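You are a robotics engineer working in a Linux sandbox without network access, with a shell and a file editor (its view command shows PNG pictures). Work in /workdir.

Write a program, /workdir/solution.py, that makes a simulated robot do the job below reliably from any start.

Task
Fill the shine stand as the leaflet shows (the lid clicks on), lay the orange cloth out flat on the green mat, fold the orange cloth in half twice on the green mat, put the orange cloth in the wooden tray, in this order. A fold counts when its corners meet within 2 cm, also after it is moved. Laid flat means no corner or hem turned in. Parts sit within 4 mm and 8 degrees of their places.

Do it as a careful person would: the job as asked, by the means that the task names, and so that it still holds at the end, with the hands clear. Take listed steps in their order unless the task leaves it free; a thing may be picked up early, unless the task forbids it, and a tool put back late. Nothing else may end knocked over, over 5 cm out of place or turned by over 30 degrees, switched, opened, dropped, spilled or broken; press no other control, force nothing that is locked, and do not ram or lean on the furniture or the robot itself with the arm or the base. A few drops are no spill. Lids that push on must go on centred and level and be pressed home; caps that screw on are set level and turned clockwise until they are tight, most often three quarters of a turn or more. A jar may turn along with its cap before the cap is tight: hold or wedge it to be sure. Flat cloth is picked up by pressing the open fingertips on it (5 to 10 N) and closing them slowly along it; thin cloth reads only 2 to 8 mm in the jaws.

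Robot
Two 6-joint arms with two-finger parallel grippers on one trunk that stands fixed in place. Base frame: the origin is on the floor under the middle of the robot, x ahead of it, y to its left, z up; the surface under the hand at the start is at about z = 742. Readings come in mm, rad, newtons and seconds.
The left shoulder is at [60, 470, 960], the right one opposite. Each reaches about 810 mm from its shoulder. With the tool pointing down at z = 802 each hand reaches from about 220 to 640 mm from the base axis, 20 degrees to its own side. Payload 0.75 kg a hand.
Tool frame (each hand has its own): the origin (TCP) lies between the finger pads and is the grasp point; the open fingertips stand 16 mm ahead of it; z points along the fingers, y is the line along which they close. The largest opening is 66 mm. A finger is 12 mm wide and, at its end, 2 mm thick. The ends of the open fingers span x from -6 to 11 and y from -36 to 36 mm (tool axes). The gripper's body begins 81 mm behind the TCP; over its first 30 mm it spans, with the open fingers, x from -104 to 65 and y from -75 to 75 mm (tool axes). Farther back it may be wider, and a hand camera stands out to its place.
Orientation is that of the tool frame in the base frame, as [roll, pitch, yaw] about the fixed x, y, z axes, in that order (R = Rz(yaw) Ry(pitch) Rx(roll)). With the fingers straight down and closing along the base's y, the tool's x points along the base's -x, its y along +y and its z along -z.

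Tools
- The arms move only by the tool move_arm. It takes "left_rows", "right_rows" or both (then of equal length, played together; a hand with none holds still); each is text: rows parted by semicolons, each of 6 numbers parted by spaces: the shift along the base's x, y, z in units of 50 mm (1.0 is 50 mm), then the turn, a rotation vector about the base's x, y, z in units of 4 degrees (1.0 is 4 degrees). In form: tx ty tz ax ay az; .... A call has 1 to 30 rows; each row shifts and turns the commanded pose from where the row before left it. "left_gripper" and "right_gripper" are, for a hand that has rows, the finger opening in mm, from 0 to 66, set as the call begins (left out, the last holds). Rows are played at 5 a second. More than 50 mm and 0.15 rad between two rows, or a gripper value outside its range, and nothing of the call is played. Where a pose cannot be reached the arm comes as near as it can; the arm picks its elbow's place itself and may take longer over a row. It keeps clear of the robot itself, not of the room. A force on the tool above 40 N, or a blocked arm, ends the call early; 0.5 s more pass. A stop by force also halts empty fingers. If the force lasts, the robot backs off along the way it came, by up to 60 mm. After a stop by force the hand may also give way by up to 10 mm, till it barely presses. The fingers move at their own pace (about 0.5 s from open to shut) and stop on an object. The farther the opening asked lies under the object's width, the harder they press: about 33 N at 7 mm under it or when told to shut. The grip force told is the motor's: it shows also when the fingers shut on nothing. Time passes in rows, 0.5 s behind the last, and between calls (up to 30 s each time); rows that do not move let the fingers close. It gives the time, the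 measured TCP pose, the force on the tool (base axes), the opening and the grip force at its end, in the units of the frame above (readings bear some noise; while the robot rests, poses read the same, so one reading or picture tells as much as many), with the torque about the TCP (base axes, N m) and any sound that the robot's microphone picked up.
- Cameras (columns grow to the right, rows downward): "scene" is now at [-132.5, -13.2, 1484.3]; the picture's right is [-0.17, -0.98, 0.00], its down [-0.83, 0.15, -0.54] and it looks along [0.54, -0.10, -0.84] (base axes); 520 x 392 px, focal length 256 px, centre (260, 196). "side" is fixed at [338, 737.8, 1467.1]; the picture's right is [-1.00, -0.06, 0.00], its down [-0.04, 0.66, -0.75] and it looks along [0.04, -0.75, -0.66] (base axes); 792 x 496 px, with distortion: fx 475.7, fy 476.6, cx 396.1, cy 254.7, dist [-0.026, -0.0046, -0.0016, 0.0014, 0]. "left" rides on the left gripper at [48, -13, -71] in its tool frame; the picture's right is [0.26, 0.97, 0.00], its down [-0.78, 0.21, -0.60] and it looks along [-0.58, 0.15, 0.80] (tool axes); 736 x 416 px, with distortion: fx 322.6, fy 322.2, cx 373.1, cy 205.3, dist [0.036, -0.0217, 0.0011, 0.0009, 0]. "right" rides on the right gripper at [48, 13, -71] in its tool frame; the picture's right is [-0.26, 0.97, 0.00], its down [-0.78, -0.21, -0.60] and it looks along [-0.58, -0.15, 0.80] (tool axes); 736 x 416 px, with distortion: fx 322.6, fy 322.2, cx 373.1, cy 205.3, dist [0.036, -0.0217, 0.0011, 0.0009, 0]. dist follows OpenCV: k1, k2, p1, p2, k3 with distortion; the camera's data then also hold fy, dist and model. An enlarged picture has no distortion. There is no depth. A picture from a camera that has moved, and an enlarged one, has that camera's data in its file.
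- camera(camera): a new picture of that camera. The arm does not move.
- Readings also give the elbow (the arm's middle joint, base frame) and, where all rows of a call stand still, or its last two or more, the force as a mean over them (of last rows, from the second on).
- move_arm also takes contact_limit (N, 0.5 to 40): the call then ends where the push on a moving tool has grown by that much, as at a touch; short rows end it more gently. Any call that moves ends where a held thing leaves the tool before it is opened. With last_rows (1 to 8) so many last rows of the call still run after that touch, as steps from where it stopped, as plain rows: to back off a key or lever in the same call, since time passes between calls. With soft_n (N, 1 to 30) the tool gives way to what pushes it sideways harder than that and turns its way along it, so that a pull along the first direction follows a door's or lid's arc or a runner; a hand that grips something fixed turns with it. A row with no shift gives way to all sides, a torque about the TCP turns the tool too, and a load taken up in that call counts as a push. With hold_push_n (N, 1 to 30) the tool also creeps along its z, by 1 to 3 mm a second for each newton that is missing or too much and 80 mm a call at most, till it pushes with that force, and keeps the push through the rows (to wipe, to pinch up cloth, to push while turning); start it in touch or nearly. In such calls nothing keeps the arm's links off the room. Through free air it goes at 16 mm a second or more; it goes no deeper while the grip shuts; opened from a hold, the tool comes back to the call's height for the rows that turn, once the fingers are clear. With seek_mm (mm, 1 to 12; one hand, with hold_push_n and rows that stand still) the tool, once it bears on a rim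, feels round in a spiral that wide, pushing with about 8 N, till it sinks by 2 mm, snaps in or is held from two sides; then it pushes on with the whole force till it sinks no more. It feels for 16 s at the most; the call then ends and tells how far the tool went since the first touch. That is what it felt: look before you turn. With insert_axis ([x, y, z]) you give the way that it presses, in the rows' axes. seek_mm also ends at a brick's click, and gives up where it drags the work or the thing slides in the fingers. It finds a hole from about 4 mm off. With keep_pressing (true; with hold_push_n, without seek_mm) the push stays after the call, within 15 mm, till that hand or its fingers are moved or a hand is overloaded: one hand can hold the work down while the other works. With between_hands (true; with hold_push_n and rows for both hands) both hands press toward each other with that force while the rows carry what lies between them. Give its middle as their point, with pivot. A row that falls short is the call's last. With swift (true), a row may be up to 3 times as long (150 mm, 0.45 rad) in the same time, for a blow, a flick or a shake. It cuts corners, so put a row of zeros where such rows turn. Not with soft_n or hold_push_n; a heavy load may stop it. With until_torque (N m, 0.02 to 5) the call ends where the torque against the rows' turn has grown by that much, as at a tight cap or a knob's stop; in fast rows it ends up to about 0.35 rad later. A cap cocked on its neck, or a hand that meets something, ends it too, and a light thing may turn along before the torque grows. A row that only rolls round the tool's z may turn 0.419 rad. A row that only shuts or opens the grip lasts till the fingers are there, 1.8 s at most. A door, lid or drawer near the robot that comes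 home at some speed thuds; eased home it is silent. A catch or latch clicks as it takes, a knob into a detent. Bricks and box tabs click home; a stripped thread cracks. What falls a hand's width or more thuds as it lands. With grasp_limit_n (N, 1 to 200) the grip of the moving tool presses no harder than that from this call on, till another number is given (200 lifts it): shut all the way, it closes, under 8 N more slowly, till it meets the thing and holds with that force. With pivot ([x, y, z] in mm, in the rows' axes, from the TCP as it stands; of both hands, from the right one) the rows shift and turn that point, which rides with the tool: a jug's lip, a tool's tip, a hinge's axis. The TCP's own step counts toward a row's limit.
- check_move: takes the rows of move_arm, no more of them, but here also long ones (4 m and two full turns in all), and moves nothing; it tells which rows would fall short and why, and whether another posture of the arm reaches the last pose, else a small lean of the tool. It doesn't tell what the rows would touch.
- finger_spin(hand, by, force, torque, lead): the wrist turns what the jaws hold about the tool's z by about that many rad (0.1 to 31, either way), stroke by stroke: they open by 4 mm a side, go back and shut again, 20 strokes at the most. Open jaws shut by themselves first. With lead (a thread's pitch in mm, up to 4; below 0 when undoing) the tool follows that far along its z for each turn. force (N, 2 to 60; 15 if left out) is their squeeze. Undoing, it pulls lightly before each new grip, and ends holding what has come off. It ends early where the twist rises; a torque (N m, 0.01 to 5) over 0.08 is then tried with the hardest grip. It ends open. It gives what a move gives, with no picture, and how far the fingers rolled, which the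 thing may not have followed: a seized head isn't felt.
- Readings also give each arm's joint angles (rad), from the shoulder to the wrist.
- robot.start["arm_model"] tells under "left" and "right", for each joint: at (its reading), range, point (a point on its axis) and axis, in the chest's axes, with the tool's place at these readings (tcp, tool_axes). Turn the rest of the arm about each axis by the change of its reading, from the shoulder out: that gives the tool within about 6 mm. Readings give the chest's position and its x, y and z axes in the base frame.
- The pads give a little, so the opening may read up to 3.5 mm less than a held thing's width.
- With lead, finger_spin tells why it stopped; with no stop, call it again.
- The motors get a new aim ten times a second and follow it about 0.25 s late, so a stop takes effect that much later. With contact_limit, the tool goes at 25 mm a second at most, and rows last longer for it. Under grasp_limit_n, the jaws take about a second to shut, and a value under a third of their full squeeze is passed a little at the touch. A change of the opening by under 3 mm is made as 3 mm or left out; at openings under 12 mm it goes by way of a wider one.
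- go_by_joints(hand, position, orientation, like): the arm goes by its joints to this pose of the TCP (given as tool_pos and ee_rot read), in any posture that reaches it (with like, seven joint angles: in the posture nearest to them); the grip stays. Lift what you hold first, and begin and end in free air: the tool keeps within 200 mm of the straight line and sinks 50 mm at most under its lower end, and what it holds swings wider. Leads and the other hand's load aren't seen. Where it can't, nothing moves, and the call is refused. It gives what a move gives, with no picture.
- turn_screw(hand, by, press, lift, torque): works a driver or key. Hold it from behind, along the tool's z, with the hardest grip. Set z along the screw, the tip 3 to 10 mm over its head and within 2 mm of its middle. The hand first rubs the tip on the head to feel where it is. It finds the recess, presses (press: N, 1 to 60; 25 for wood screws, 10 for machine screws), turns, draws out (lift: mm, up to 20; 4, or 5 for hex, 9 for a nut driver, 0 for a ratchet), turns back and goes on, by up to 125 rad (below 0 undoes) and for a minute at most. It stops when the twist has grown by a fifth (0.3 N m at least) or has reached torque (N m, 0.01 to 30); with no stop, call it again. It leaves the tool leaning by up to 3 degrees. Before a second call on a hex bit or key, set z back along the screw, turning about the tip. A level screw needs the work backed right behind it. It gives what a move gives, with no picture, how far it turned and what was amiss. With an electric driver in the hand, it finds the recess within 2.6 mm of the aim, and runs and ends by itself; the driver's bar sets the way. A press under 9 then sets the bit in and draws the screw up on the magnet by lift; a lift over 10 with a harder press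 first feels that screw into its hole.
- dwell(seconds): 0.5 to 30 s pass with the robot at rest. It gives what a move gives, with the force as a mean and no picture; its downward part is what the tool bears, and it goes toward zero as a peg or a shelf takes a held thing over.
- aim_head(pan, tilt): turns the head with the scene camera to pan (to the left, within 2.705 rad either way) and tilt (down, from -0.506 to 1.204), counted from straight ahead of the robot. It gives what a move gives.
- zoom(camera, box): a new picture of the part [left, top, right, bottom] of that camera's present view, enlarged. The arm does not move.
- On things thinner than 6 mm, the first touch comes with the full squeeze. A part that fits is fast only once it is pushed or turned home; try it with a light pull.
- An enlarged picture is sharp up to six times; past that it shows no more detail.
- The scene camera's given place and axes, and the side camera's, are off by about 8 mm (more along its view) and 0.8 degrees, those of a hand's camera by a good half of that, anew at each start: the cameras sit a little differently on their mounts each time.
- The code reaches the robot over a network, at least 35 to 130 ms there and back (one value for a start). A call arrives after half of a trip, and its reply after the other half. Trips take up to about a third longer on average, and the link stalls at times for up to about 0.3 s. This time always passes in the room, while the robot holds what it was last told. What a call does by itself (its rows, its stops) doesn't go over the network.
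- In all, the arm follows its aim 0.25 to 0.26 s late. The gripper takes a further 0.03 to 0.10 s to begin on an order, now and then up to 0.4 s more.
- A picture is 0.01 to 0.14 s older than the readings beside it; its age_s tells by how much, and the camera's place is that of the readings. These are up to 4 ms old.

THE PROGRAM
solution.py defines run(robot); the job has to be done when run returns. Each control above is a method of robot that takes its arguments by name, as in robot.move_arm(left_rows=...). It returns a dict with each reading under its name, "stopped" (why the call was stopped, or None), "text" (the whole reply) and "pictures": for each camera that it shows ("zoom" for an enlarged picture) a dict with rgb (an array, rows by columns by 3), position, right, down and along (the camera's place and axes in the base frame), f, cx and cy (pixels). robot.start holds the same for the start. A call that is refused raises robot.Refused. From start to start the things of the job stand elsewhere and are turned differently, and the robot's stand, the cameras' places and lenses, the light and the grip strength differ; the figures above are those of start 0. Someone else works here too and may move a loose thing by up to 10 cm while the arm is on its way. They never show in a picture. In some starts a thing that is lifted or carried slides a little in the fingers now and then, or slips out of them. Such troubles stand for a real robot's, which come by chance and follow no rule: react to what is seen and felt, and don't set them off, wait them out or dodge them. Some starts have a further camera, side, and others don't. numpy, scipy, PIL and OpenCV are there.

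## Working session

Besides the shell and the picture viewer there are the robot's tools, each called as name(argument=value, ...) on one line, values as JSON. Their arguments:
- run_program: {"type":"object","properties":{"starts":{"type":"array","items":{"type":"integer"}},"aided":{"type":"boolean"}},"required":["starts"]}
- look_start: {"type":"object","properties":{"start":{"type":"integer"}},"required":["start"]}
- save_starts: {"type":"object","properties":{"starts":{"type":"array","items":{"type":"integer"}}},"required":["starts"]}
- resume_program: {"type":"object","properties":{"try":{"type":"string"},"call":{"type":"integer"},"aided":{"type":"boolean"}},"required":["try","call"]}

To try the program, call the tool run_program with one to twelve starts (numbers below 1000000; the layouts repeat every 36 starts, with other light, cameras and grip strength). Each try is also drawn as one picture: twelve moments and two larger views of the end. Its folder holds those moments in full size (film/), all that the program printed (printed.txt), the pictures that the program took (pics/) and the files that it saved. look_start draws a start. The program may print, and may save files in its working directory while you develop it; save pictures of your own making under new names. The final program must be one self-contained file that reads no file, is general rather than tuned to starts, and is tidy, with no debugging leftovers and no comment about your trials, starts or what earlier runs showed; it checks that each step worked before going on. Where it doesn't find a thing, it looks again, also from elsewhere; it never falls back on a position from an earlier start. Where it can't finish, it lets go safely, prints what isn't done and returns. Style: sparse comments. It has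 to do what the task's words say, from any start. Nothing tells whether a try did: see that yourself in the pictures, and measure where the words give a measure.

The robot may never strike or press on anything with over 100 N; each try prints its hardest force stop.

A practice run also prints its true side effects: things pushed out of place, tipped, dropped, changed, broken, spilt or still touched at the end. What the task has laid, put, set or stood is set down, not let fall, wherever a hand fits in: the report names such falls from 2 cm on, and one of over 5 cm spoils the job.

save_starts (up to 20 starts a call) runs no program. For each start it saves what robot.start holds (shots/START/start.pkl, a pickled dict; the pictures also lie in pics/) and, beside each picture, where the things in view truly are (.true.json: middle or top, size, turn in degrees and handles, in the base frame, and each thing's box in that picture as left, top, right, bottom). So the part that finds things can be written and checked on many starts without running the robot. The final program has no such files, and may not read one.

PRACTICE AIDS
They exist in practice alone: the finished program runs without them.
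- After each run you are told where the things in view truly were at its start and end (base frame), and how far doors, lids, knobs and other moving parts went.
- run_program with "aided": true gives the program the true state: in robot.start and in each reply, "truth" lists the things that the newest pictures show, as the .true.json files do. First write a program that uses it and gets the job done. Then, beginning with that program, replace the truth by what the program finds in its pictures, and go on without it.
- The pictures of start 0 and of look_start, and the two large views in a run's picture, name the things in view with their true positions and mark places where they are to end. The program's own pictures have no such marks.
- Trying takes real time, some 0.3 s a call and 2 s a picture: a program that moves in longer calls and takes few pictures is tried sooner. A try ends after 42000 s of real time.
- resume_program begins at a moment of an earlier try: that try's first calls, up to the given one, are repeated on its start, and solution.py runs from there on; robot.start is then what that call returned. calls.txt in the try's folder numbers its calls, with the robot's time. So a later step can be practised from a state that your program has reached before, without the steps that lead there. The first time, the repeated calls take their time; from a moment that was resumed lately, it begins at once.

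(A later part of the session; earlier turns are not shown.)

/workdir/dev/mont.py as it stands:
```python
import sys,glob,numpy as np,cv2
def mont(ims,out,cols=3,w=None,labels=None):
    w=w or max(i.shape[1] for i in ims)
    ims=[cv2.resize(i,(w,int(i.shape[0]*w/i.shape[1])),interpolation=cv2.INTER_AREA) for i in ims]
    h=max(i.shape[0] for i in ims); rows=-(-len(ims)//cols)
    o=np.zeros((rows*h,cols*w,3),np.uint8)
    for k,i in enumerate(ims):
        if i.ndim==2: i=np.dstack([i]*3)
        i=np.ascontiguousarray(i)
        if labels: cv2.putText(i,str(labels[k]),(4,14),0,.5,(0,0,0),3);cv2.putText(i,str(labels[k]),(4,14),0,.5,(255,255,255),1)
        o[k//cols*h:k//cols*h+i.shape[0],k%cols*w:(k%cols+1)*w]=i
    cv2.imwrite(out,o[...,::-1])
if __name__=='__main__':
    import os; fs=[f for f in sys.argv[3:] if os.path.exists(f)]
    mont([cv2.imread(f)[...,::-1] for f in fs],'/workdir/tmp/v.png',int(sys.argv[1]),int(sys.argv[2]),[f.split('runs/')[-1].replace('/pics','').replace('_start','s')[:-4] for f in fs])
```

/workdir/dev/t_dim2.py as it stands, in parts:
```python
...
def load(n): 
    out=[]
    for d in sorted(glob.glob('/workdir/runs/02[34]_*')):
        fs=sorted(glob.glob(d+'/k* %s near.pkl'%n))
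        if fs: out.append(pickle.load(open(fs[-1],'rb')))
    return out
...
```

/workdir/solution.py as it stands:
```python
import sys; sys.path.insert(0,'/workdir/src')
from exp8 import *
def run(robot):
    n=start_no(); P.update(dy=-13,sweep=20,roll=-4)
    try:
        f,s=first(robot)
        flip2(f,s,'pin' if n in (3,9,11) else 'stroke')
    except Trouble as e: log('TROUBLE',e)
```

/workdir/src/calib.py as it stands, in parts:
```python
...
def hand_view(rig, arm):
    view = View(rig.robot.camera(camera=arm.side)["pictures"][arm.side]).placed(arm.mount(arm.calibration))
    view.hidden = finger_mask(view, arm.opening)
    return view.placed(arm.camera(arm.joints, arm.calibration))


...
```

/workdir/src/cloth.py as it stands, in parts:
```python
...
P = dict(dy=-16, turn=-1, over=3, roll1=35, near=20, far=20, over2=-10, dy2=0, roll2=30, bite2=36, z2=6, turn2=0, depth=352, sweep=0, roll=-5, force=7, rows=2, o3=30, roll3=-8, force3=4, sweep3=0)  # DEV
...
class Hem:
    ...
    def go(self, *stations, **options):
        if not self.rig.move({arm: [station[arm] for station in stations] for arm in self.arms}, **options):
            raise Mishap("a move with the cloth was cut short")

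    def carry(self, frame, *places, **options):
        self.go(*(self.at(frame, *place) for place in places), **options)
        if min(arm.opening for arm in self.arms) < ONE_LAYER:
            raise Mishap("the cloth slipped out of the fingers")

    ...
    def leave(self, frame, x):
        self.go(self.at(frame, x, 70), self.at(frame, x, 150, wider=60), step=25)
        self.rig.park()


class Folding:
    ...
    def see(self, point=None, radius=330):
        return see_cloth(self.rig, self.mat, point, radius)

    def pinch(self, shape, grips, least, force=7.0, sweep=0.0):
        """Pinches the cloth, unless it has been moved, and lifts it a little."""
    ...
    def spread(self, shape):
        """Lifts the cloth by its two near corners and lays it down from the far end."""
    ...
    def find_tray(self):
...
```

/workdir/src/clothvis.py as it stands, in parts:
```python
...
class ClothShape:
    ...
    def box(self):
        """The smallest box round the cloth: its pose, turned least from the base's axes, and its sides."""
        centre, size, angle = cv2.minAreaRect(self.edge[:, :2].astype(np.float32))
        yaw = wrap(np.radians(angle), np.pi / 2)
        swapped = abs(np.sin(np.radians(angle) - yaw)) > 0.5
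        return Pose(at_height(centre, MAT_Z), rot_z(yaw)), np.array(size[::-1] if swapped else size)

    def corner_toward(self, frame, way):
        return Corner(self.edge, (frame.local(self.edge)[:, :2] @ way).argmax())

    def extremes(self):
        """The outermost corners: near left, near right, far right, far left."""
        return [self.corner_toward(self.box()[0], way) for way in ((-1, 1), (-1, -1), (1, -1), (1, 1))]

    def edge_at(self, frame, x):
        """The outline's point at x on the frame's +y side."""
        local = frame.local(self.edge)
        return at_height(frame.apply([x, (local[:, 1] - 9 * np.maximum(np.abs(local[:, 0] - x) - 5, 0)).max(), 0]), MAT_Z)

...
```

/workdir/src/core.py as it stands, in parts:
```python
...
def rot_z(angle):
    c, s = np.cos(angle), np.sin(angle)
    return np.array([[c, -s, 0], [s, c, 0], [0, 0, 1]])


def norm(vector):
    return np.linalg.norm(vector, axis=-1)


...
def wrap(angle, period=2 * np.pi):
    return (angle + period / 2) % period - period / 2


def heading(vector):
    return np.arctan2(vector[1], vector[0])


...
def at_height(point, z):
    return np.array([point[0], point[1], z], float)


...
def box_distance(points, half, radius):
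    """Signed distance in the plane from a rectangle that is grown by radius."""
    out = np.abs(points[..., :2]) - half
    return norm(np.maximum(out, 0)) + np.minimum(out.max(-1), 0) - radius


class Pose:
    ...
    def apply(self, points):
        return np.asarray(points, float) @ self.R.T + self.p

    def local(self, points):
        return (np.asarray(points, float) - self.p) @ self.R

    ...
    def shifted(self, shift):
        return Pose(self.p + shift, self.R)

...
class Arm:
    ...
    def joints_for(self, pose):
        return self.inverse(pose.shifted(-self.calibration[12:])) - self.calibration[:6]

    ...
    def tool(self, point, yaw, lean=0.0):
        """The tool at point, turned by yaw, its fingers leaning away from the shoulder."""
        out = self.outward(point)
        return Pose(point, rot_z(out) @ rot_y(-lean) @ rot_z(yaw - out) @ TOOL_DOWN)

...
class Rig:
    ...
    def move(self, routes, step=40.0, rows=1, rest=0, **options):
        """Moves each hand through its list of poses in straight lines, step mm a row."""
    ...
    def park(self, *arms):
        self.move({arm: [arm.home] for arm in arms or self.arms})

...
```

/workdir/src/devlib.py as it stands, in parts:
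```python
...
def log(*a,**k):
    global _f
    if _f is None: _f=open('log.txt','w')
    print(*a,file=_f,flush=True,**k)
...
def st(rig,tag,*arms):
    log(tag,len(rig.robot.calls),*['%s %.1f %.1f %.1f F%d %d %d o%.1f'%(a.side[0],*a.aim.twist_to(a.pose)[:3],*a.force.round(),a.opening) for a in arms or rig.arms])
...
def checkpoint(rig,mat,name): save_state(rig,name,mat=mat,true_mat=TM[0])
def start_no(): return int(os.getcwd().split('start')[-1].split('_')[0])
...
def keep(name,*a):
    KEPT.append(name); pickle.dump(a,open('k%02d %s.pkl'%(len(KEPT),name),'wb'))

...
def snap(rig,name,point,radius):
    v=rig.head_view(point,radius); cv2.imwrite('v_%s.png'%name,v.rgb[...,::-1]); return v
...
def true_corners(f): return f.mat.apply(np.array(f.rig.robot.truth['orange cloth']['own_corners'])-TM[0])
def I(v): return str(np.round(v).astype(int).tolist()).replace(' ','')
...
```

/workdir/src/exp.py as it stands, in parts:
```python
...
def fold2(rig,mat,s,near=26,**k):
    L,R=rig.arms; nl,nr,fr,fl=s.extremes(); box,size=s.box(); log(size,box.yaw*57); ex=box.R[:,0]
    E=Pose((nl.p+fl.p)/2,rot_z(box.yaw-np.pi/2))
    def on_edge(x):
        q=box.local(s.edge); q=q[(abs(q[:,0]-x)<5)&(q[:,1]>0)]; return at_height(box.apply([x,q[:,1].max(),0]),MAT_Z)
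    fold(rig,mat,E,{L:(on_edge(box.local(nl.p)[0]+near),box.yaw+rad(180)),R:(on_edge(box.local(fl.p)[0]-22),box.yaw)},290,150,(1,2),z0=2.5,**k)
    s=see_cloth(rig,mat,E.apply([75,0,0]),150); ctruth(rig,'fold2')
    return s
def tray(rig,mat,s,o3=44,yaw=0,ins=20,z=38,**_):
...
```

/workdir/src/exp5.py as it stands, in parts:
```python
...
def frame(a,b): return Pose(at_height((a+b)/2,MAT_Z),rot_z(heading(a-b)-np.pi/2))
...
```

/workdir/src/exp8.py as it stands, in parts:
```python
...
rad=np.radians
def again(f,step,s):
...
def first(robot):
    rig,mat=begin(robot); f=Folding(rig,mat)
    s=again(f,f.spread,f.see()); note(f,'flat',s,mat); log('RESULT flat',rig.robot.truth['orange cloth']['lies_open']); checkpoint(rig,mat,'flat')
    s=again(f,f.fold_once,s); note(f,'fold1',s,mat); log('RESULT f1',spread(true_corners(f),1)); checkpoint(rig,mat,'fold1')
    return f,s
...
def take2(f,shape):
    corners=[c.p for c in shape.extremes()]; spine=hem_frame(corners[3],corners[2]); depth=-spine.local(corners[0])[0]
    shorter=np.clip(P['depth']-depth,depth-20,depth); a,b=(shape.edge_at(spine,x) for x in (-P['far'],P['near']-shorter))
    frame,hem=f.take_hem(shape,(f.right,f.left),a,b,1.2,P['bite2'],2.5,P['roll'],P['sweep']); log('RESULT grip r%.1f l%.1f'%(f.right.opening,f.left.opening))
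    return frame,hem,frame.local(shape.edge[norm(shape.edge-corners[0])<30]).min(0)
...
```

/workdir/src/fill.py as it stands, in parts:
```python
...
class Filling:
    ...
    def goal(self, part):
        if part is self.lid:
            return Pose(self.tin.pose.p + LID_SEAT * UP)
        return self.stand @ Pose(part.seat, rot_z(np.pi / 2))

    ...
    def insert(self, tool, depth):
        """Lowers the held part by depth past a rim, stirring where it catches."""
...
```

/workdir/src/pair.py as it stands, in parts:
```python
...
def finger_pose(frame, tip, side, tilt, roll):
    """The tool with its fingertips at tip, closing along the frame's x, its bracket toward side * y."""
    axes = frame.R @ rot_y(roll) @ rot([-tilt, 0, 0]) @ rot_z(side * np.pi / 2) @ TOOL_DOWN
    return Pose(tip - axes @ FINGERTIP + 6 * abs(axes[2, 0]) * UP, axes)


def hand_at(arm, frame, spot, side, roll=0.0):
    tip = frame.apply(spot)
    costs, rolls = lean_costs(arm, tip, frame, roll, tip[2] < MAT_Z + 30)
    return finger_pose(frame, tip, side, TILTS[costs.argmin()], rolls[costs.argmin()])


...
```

```bash
cd /workdir
cat src/exp6.py | cut -c1-220; python3 - <<'E'
import json,glob
d=json.load(open(glob.glob('/workdir/shots/0/pics/*scene.true.json')[0]))
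for t in (d if isinstance(d,list) else d.get('things',d)):
    if 'cloth' in str(t.get('name','')) or 'tray' in str(t.get('name','')): print(t)
E
ls runs/039_start6 runs/039_start2 runs/039_start11| head -70 | tr '\n' ' '; nproc
```

```text
from exp5 import *
def comb(H,G,sg,hang,run,drop,step,half):
    "lays the free end at G's origin, moving along sg * x"
    A=lambda x,z:H.at(G,sg*x,z)
    H.go(A(drop-run,hang+40),step=30,rest=5)
    H.go(A(drop-run,hang+24),A(drop+8,hang-drop),A(half+8,hang-half+12),step=step,rest=1)
def spread_hem(H,G,z,force=3,o=44,d=36):
    H.go(H.at(G,d,z),step=8,rows=2,free=False); H.go(H.at(G,d,z),push=-UP*force)
    H.go(H.at(G,d-o/2-2,z),grip=o,rows=2,push=-UP*force)
def d1b(rig,mat,s,tries,force=3,m=-4,dy=-6):
    L,R=rig.arms; nl,nr,fr,fl=[c.p for c in s.extremes()]; E=frame(nl,nr); H=Hem(rig,(L,R),norm(nl-nr)-32)
    if not H.take(E,m=m): raise Trouble('pinch')
    G=Pose([340,-165,MAT_Z])
    H.go(H.at(E,110,170),H.at(E,130,300),H.at(E,120,352),step=30)
    for k,t in enumerate(tries):
        if k: H.go(H.at(G,60,290),H.at(G,20,354),step=30)
        comb(H,G,1,314,*t,175); snap(rig,'lay%d'%k,G.apply([40,0,0]),200); ctruth(rig,'lay %s'%(t,))
    c=true_corners(rig,mat); G=frame(c[0],c[1])@Pose([0,dy,0],rot_z(-rad(2))); d=36; r=135
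    H.go(H.at(G,d+.62*r,.8*r),H.at(G,d+.32*r,.56*r),H.at(G,d+.1*r,.3*r),H.at(G,d+1,18),step=18)
    spread_hem(H,G,3,force); H.leave(G,12)
    return result(rig,mat,'fold1',G.apply([85,0,0]),1)
def pinch2(rig,g,force=7,steps=(0,),limit=200):
    rig.move({a:[g[a].shifted(UP*16)] for a in g})
    rig.settle({a:g[a].shifted(UP*14) for a in g},2.0,2)
    rig.move({a:[g[a]] for a in g},step=5,free=False)
    rig.move({a:[g[a]] for a in g},rows=2,push=-UP*force); t=rig.reply['t']
    for w in steps: rig.move({a:[g[a]] for a in g},push=-UP*force,grip=w,rows=1 if w else 2,grasp_limit_n=limit)
    st(rig,'closed %.1fs'%(rig.reply['t']-t),*g)
def take2(H,E,o=40,m=-4,z0=1.5,roll=0.,**k):
    x=m+o/2
    H.go(H.at(E,x,150,60),H.at(E,x,70,10),grip=o)
    pinch2(H.rig,H.at(E,x,z0,roll=roll),**k); H.span-=3
    ok=H.go(H.at(E,x,35),step=15); st(H.rig,'lift')
    return ok and min(a.opening for a in H.arms)>1.2
def let_go(H,G,how,z=3):
    kind,ro=how; ro=rad(ro); d=34; c,s=np.cos(ro),np.sin(ro)
    P=lambda o,x=d,z=z:H.at(G,x-o/2*c,z+1+o/2*s,roll=ro)
    if kind=='steps':
        H.go(P(0,z=18),P(0),step=8,free=False)
        for o in (14,24,34,46): H.go(P(o),grip=o,free=False)
    elif kind=='air':
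        H.go(P(0,d-6,z+22*s),step=8); H.go(P(0,d-6,z+22*s),grip=44)
    elif kind=='back':
        H.go(P(0,12,18),P(0,12,z-1),step=8,free=False); H.go(P(0,12,z-1),push=-UP*3)
        for o in (14,26): H.go(P(0,12+o/2,z-1),grip=o,push=-UP*3)
    H.go({a:a.aim.shifted(-a.aim.R[:,2]*35) for a in H.arms},step=12)
def d1c(rig,mat,s,how,m=-4,dy=-6,**k):
    L,R=rig.arms; nl,nr,fr,fl=[c.p for c in s.extremes()]; E=frame(nl,nr); H=Hem(rig,(L,R),norm(nl-nr)-32)
    if not take2(H,E,m=m,**k): raise Trouble('pinch')
    G=Pose([385,-170,MAT_Z])
    H.go(H.at(E,110,170),H.at(E,130,300),H.at(E,120,352),step=30)
    comb(H,G,1,314,110,25,25,175); snap(rig,'lay',G.apply([0,0,0]),200); ctruth(rig,'lay')
    c=true_corners(rig,mat); G=frame(c[0],c[1])@Pose([0,dy,0],rot_z(-rad(2))); d=36; r=135; ro=rad(how[1])
    H.go(H.at(G,d+.62*r,.8*r),H.at(G,d+.32*r,.56*r,roll=ro/2),H.at(G,d+.1*r,.3*r,roll=ro),step=18)
    let_go(H,G,how); H.leave(G,40)
    s=result(rig,mat,'fold1',G.apply([85,0,0]),1)
    for n,y in(('l',135),('r',-135)): snap(rig,'c'+n,G.apply([20,y,0]),55)
    return s
{'name': 'orange cloth', 'centre': [514.0, -100.0, 753.0], 'corners': [[376.0, -146.0, 743.0], [636.0, -200.0, 743.0], [658.0, -77.0, 752.0], [396.0, 55.0, 743.0]], 'top_z': 783.0, 'own_corners': [[633.0, -42.0, 745.0], [636.0, -200.0, 743.0], [414.0, -211.0, 743.0], [396.0, 55.0, 743.0]], 'lies_open': 0.52, 'box': [215, 130, 287, 192]}
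{'name': 'wooden tray', 'top': [465.0, -450.0, 745.0], 'size': [214.0, 242.0], 'yaw': -90.0}
runs/039_start11: calls.txt film film.png flat.pkl fold1.pkl fold2.pkl k01 flat.pkl k02 lay1.pkl k03 fold1.pkl k04 apex.pkl log.txt pics printed.txt solution.py v_apex.png v_flat.png v_fold1.png v_fold2.png v_free.png v_ironed.png v_lay1.png v_over.png v_pinned.png v_sfold2.png v_sfree.png v_sironed.png v_sover.png v_spinned.png  runs/039_start2: calls.txt film film.png flat.pkl fold1.pkl fold2.pkl k01 flat.pkl k02 lay1.pkl k03 fold1.pkl k04 apex.pkl log.txt pics printed.txt solution.py v_apex.png v_flat.png v_fold1.png v_fold2.png v_free.png v_ironed.png v_lay1.png v_over.png v_sfold2.png v_sfree.png v_sironed.png v_sover.png  runs/039_start6: calls.txt film film.png flat.pkl fold1.pkl fold2.pkl k01 flat.pkl k02 lay1.pkl k03 fold1.pkl k04 apex.pkl log.txt 2
```

```bash
cd /workdir && python3 dev/mont.py 3 620 runs/039_start2/v_{sover,sfree,sfold2,over,free,fold2}.png runs/039_start11/v_{fold1,sfold2,fold2}.png
```

```text
(no output)
```

View /workdir/tmp/v.png

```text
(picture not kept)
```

```bash
cd /workdir; sed -n 44,62p runs/039_start2/calls.txt | cut -c1-150; grep -h -A1 closed runs/033_start*/log.txt | head -40; cat runs/033_start*/solution.py | head -24 | cut -c1-200
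```

```text
44 77.5 s move_arm
45 77.6 s zoom
46 84.1 s move_arm
47 85.5 s move_arm
48 86.4 s move_arm
49 86.5 s zoom
50 87.8 s move_arm
51 88.8 s move_arm
52 89.8 s move_arm
53 91.0 s move_arm
54 95.0 s move_arm
55 95.0 s zoom
56 98.1 s move_arm
57 98.1 s zoom
58 98.2 s zoom
59 99.0 s move_arm
60 100.6 s move_arm
61 101.7 s move_arm
62 101.8 s zoom
closed 5.8s 11 l 2.6 0.1 0.2 F2 -1 12 o4.2 r -1.2 1.8 -0.8 F-1 0 10 o2.3
lift 12 l 1.0 -0.9 1.2 F0 -2 -3 o2.7 r 0.2 3.2 1.5 F2 2 -2 o2.1
--
closed 8.8s 28 l -1.1 -1.0 0.4 F0 0 12 o2.7 r -1.5 0.1 -0.5 F-1 -1 12 o5.7
lift 29 l -0.9 -0.7 -0.4 F0 -1 -3 o2.5 r 2.3 1.7 1.6 F0 0 -4 o2.1
--
closed 1.2s 13 l 4.7 0.8 -0.2 F-1 2 12 o2.4 r 1.4 1.4 0.0 F2 1 10 o2.4
lift 14 l 5.7 -0.3 3.1 F0 0 -2 o2.4 r 0.1 0.5 -0.1 F0 0 -3 o2.4
--
closed 1.3s 27 l 1.6 0.2 -0.1 F0 2 10 o2.4 r -0.5 -0.1 0.7 F0 -1 9 o2.4
lift 28 l 0.8 -0.8 1.6 F2 -4 -2 o2.1 r 2.1 1.2 3.0 F1 0 -3 o2.1
--
closed 1.2s 11 l 0.3 0.1 -0.6 F-1 2 10 o2.3 r -0.0 0.8 -0.1 F0 0 11 o2.3
lift 12 l 1.6 -0.8 0.0 F3 -3 -2 o2.3 r 0.0 1.1 -0.0 F0 -1 -3 o2.3
--
closed 7.2s 27 l -0.7 2.1 -0.7 F-1 2 11 o3.2 r 0.1 0.9 0.0 F0 -1 13 o3.2
lift 28 l 1.3 -0.5 -0.4 F0 1 -3 o2.6 r 1.2 1.2 1.5 F0 -1 -3 o2.6
--
closed 1.2s 11 l 2.3 1.0 -0.4 F0 2 10 o2.5 r -1.5 1.3 0.6 F0 1 11 o2.5
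lift 12 l 0.8 -0.6 -1.5 F1 0 -3 o2.4 r 0.3 2.4 1.7 F0 0 -2 o2.4
--
closed 1.2s 26 l 1.4 0.3 -0.5 F2 -3 11 o2.4 r -0.1 1.1 0.8 F-1 -1 16 o2.5
lift 27 l 0.2 0.2 -1.5 F1 0 -3 o2.4 r 2.5 2.6 1.9 F0 -1 -3 o2.4
--
closed 1.3s 11 l 1.3 -0.0 -1.1 F1 0 9 o2.4 r -0.2 0.4 -0.6 F-1 0 10 o2.4
lift 12 l 1.0 -1.0 0.1 F1 0 -3 o2.4 r 0.5 0.4 -0.3 F0 -1 -3 o2.4
--
closed 1.4s 25 l -1.2 -1.3 -1.2 F0 0 10 o2.4 r -0.7 0.9 0.2 F-1 -1 13 o2.4
lift 26 l -2.2 0.4 -2.5 F1 0 -2 o2.4 r 2.1 1.0 0.4 F-1 0 -3 o2.4
--
closed 1.3s 13 l 3.2 2.1 -1.1 F-2 4 11 o2.4 r 2.5 -0.5 -0.4 F1 2 11 o2.4
lift 14 l 0.7 -1.1 4.2 F4 -6 -1 o2.4 r 0.2 -2.8 -2.4 F0 1 -3 o2.2
--
closed 13.2s 31 l 2.7 2.6 -1.4 F0 0 12 o2.4 r -1.2 1.1 -0.3 F0 0 11 o3.9
lift 32 l 3.4 0.9 -0.0 F0 -1 -3 o2.4 r 2.6 2.4 2.6 F0 0 -3 o2.2
import sys; sys.path.insert(0,'/workdir/src')
from exp6 import *
def run(robot):
    rig,mat=begin(robot); n=start_no()
    how,steps={2:(('steps',35),(0,)),3:(('air',35),(0,)),4:(('back',0),(26,14,0)),10:(('steps',20),(26,14,0)),11:(('steps',46),(0,)),17:(('air',20),(20,0))}[n]
    try:
        s=flat3(rig,mat); checkpoint(rig,mat,'flat')
        s=d1c(rig,mat,s,how,steps=steps); checkpoint(rig,mat,'fold1')
    except Trouble as e: log('TROUBLE',e)
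import sys; sys.path.insert(0,'/workdir/src')
from exp6 import *
def run(robot):
    rig,mat=begin(robot); n=start_no()
    how,steps={2:(('steps',35),(0,)),3:(('air',35),(0,)),4:(('back',0),(26,14,0)),10:(('steps',20),(26,14,0)),11:(('steps',46),(0,)),17:(('air',20),(20,0))}[n]
    try:
        s=flat3(rig,mat); checkpoint(rig,mat,'flat')
        s=d1c(rig,mat,s,how,steps=steps); checkpoint(rig,mat,'fold1')
    except Trouble as e: log('TROUBLE',e)
import sys; sys.path.insert(0,'/workdir/src')
from exp6 import *
def run(robot):
    rig,mat=begin(robot); n=start_no()
    how,steps={2:(('steps',35),(0,)),3:(('air',35),(0,)),4:(('back',0),(26,14,0)),10:(('steps',20),(26,14,0)),11:(('steps',46),(0,)),17:(('air',20),(20,0))}[n]
    try:
```

```bash
cd /workdir && python3 dev/mont.py 3 620 runs/039_start{2,6,9}/v_apex.png runs/039_start{2,6,9}/v_over.png runs/039_start{10,6,9}/v_fold2.png
```

```text
(no output)
```

View /workdir/tmp/v.png

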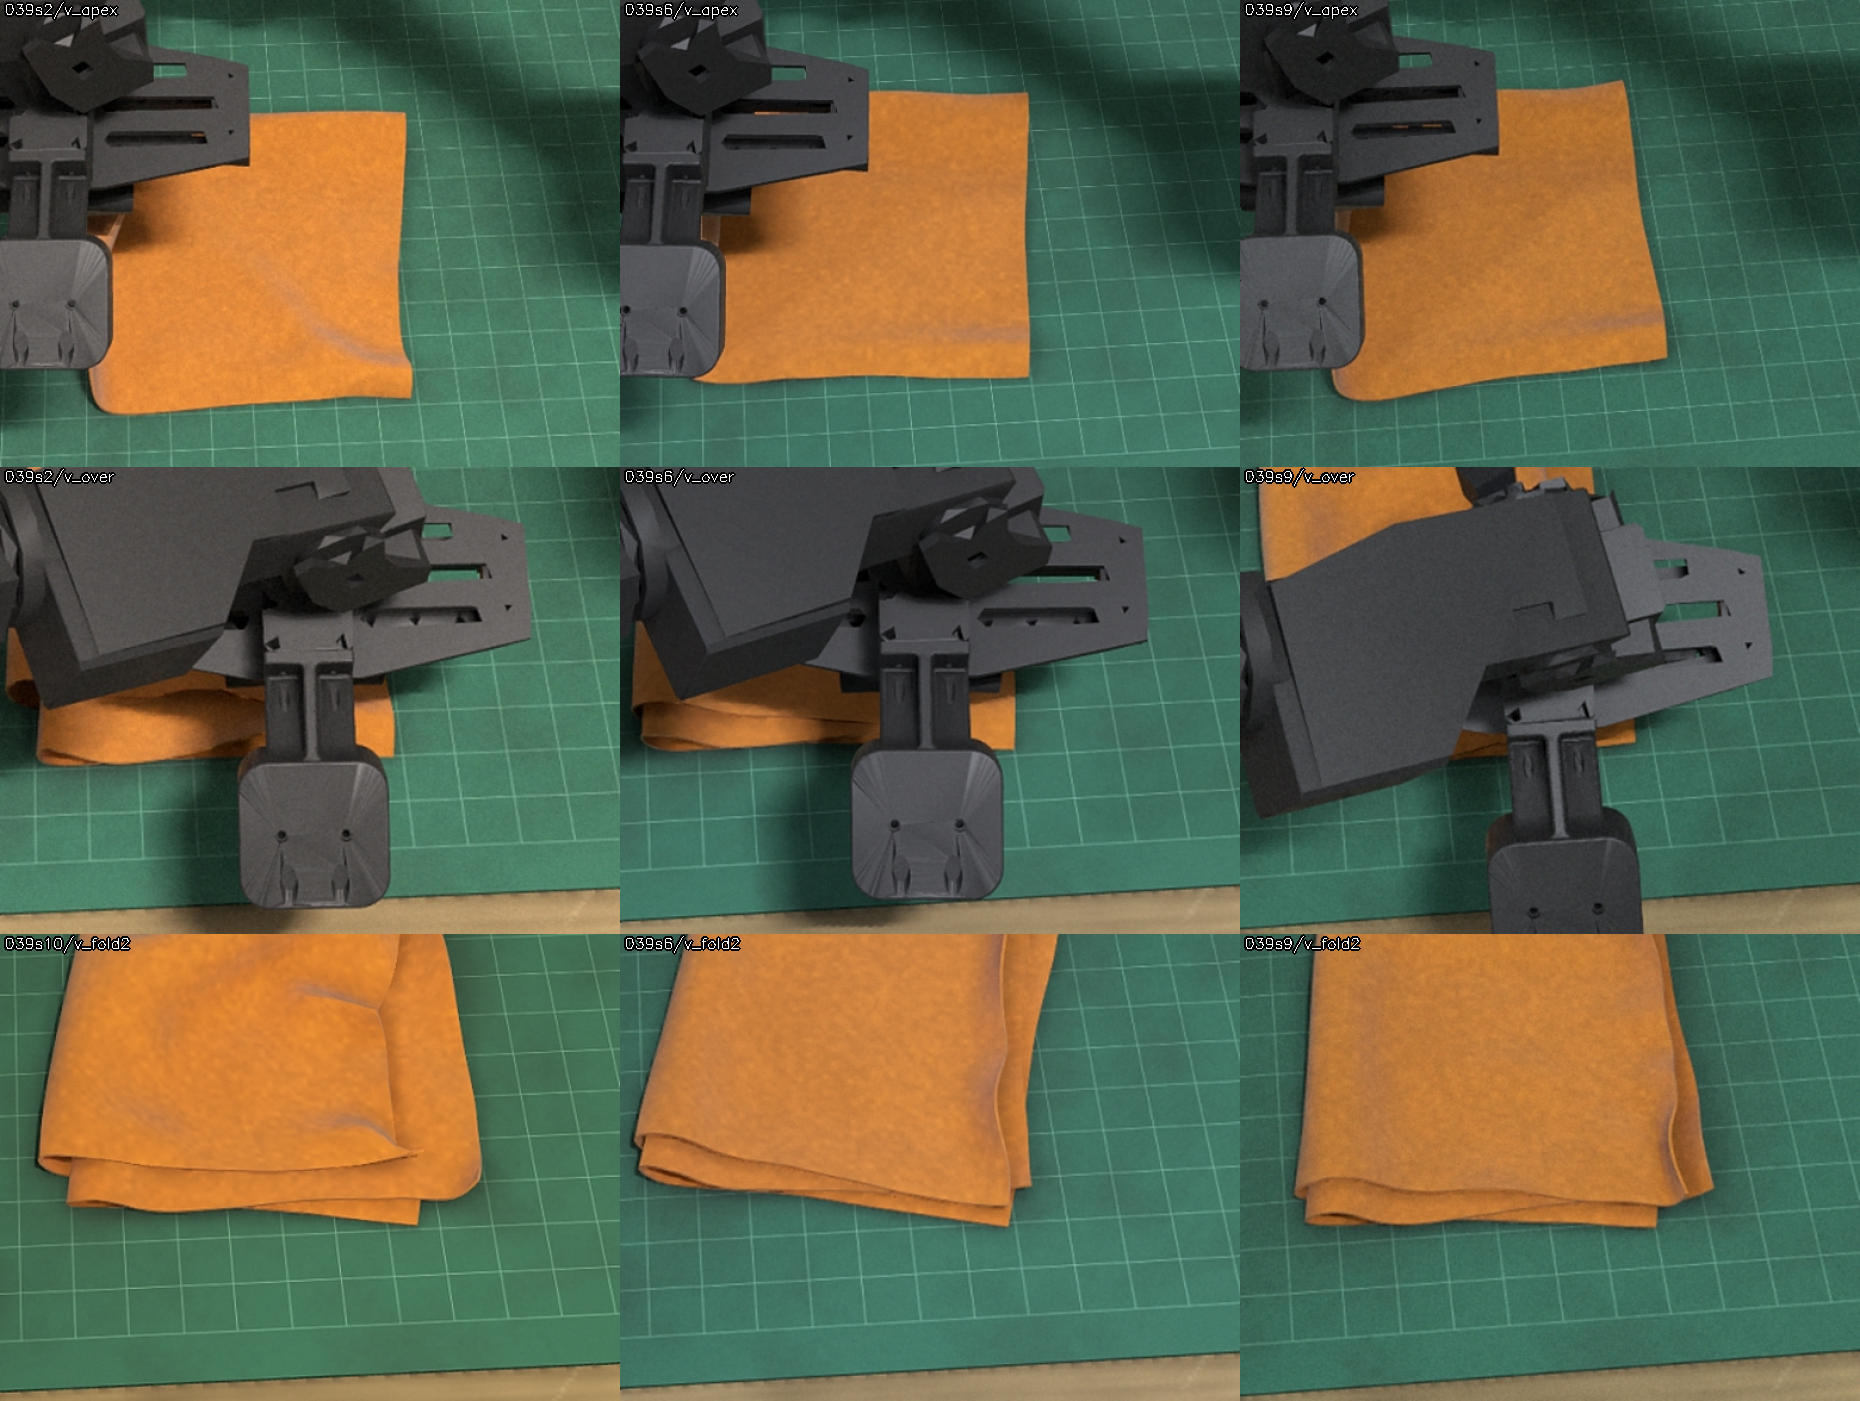

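```bash
cd /workdir && cp src/cloth.py dev/cloth_d2.py && cat > src/exp9.py <<'E'
from exp8 import *
def T4(f,C,tag):
    c=true_corners(f); log('TR',tag,spread(c,2),I(C.local(c)))
def flip3(f,s,how,short=10,h=21,x0=-32):
    rig=f.rig; frame,hem,held=take2(f,s); thick=f.left.opening>4.5
    xf=frame.local([frame.p[0],min(-110,f.mat.p[1]+28),MAT_Z])[0]; r=103; T=110; xh=xf-254+.43*T
    hem.carry(frame,(20,60),(xh+30,.8*T),(xh,T),(xf-36-r,T),step=20,rest=2); log('RESULT l%.1f'%f.left.opening)
    laid=f.see(frame.apply([xf-30,0,0]),160); end=laid.corner_toward(frame,(1,-1)).p; q=frame.local(laid.edge[norm(laid.edge-end)<30])
    C=frame@Pose([q[:,0].max(),q[:,1].min(),0]); G=C@Pose([-short-6*thick,-held[1],0]); T4(f,C,'apex')
    cv2.imwrite('v_hand.png',hand_view(rig,f.left).rgb[...,::-1])
    hem.carry(G,(x0-.6*r,.8*T),(x0-.3*r,.56*T),(x0-.09*r,.3*T+4),(x0,h),step=15); st(rig,'over')
    hem.go(hem.at(G,x0,h),grip=26)
    if how=='A':
        hem.go(hem.at(G,18,h),step=10); hem.go({a:a.aim.shifted(UP*30) for a in hem.arms},step=15)
        hem.go(hem.at(G,-32,45,wider=14),grip=0); hem.go(hem.at(G,-32,20,wider=14),hem.at(G,-32,6,wider=14),step=8,free=False); hem.go(hem.at(G,-32,6,wider=14),push=-2*UP)
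        hem.go(hem.at(G,-15,6,wider=14),rows=2,grip=34,push=-2*UP)
    else:
        hem.go(hem.at(G,-10,h-2),hem.at(G,2,12),hem.at(G,8,6),step=8,free=False)
    hem.go({a:a.aim.shifted(UP*40) for a in hem.arms},step=15); hem.leave(G,-19)
    s=f.see(G.apply([-70,0,0]),150); cv2.imwrite('v_fold2.png',s.view.rgb[...,::-1]); T4(f,C,'fold2'); log('RESULT f2',how,spread(true_corners(f),2)); keep('fold2',s.view,f.mat,C,true_corners(f)); checkpoint(rig,f.mat,'fold2')
    return s
def tow_path(start,goal,lag=115.0,radii=(80.0,200.0)):
    "frames of the towed corner (x = outward diagonal), turning right"
    a,b=(F.apply([-lag,-r,0]) for F,r in zip((start,goal),radii))
    mid=heading(b-a)+np.arcsin(np.clip((radii[1]-radii[0])/norm(b-a),-1,1))
    out=[]
    for c,r,t0,t1 in ((a,radii[0],start.yaw,mid),(b,radii[1],mid,mid+wrap(goal.yaw-mid))):
        out+=[Pose(at_height(c,MAT_Z),rot_z(t))@Pose([lag,r,0]) for t in np.linspace(t0,t1,int(abs(t1-t0)/.11)+2)]
        if c is a: k=len(out)
    return out[:k]+[out[k-1].shifted((out[k].p-out[k-1].p)*u) for u in np.linspace(0,1,10)[1:-1]]+out[k:]
def stow2(f,s,how):
    rig,arm=f.rig,f.right; tray=f.find_tray(); box,size=s.box()
    if how=='open':
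        E=Pose(s.edge_at(box@Pose(np.zeros(3),rot_z(np.pi)),10),box.R@rot_z(np.pi/2))
        at=lambda F,x,z,roll=0.:finger_pose(F,F.apply([x,0,z]),-1,0,rad(roll))
        rig.move({arm:[at(E,18,120),at(E,18,50,-10)]},grip=44); f.pinch(s,{arm:at(E,18,4,-10)},1.2,5,22*E.R[:,0]); log('RESULT r%.1f'%arm.opening)
        rig.move({arm:[at(E,-25,60),at(tray,165,65),at(tray,90,65)]},step=15); snap(rig,'mid',tray.apply([130,0,0]),220)
        rig.move({arm:[at(tray,0,45),at(tray,-36,26,25),at(tray,-42,16,35)]},step=15)
        rig.move({arm:[arm.aim]},grip=44)
    else:
        c=s.extremes()[3]; K=Pose(c.p,box.R); d=np.arctan2(size[1],size[0])
        if how=='squeeze': F=K@Pose(np.zeros(3),rot_z(np.pi/4))@Pose([-24,0,0],rot_z(-np.pi/2)); o,z,roll,sw,side=60,1,0,0,1
        else: F=K@Pose([-13,-17,0],rot_z(np.pi)); o,z,roll,sw,side=34,4,-10,17,-1
        g=hand_at(arm,F,[0,0,z],side,rad(roll)); rig.move({arm:[g.shifted(120*UP),g.shifted(50*UP)]},grip=o)
        f.pinch(s,{arm:g},1.2,5,sw*F.R[:,0]); log('RESULT r%.1f'%arm.opening)
        S=Pose(F.apply([sw,0,0]),box.R@rot_z(d)); rel=Pose(np.zeros(3),S.R.T@F.R)
        G=Pose(tray.p,tray.R@rot_z(rad(-90-128)))@Pose([norm(S.p-box.p)+3,0,0])
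        path=tow_path(S,G); poses=[]
        for Q in path:
            out=box_distance(tray.local(Q.p),np.array([114,128]),0)
            poses.append(hand_at(arm,Q@rel,[0,0,min(np.interp(out,[20,90],[48,18]),16+norm((Q.p-G.p)[:2])/3)],side))
        k=len(path)//3
        rig.move({arm:poses[:k]},step=25); snap(rig,'turn',path[k].apply([-100,0,0]),220); log('RESULT turn',spread(true_corners(f),2))
        rig.move({arm:poses[k:-5]},step=25); snap(rig,'mid',tray.apply([80,0,0]),220); log('RESULT mid',spread(true_corners(f),2))
        rig.move({arm:poses[-5:]},step=25)
        rig.move({arm:[arm.aim]},grip=44)
    rig.move({arm:[arm.aim.shifted(-80*arm.aim.R[:,2])]},step=15); rig.move({arm:[arm.tool([330,-250,1030],0)]})
    rig.park(arm); snap(rig,'tray',tray.p,170); c=true_corners(f); log('RESULT tray',how,spread(c,2)); log('TR tray',I(c-c[2]),rig.robot.truth['orange cloth']['top_z'])
E
cat > solution.py <<'E'
import sys; sys.path.insert(0,'/workdir/src')
from exp9 import *
def run(robot):
    i=[0,1,2,3,4,5,7,8,10,11,12,15].index(start_no()); P.update(dy=-13,sweep=20,roll=(-4,-6.5)[i//2%2],over=1)
    try:
        f,s=first(robot)
        s=again(f,lambda s:flip3(f,s,'AB'[i%2]),s)
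        again(f,lambda s:stow2(f,s,('squeeze','edge','open')[i%3]),s)
    except Trouble as e: log('TROUBLE',e)
E
cat > /tmp/t.py <<'E'
import sys; sys.path.insert(0,'/workdir/src')
from exp9 import *
rig,ex=pickle.load(open('/workdir/runs/039_start6/fold2.pkl','rb')); arm=rig.right
print(np.degrees(arm.limits).round())
for tx,ty,cy in ((465,-450,35),(415,-450,35),(515,-550,-27)):
  for rel,side in ((-85,1),(140,-1)):
    S=Pose([497,cy-17,742],rot_z(rad(40))); G=Pose([tx,ty,745],rot_z(rad(-128)))@Pose([92,0,0]); p=tow_path(S,G)
    print(len(p),[ (I(Q.p[:2]),int(np.degrees(wrap(Q.yaw))),int(np.degrees(arm.joints_for(hand_at(arm,Q@Pose([0,0,0],rot_z(rad(rel))),[0,0,18],side))[5]))) for Q in p[::6]+p[-1:]])
E
cd /tmp && python3 /tmp/t.py
```

```text
[[-175.  175.]
 [-104.   70.]
 [   2.  178.]
 [-175.  175.]
 [-105.  126.]
 [-175.  175.]]
38 [('[497,18]', 40, 5), ('[571,-31]', 3, 45), ('[600,-115]', -33, 83), ('[574,-200]', -70, 94), ('[525,-284]', -95, 113), ('[512,-420]', -95, 97), ('[428,-513]', -122, 111), ('[408,-522]', -128, 115)]
38 [('[497,18]', 40, -52), ('[571,-31]', 3, -15), ('[600,-115]', -33, 22), ('[574,-200]', -70, 49), ('[525,-284]', -95, 68), ('[512,-420]', -95, 53), ('[428,-513]', -122, 66), ('[408,-522]', -128, 70)]
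38 [('[497,18]', 40, 5), ('[571,-31]', 2, 45), ('[600,-115]', -34, 83), ('[573,-200]', -71, 95), ('[501,-251]', -108, 130), ('[451,-404]', -108, 113), ('[377,-514]', -123, 111), ('[358,-522]', -128, 113)]
38 [('[497,18]', 40, -52), ('[571,-31]', 2, -15), ('[600,-115]', -34, 22), ('[573,-200]', -71, 50), ('[501,-251]', -108, 85), ('[451,-404]', -108, 68), ('[377,-514]', -123, 66), ('[358,-522]', -128, 68)]
38 [('[497,-44]', 40, 0), ('[570,-93]', 3, 34), ('[600,-175]', -33, 64), ('[575,-259]', -69, 88), ('[569,-376]', -81, 88), ('[576,-516]', -87, 78), ('[479,-613]', -122, 99), ('[458,-622]', -128, 103)]
38 [('[497,-44]', 40, -47), ('[570,-93]', 3, -17), ('[600,-175]', -33, 14), ('[575,-259]', -69, 43), ('[569,-376]', -81, 43), ('[576,-516]', -87, 34), ('[479,-613]', -122, 54), ('[458,-622]', -128, 58)]
```

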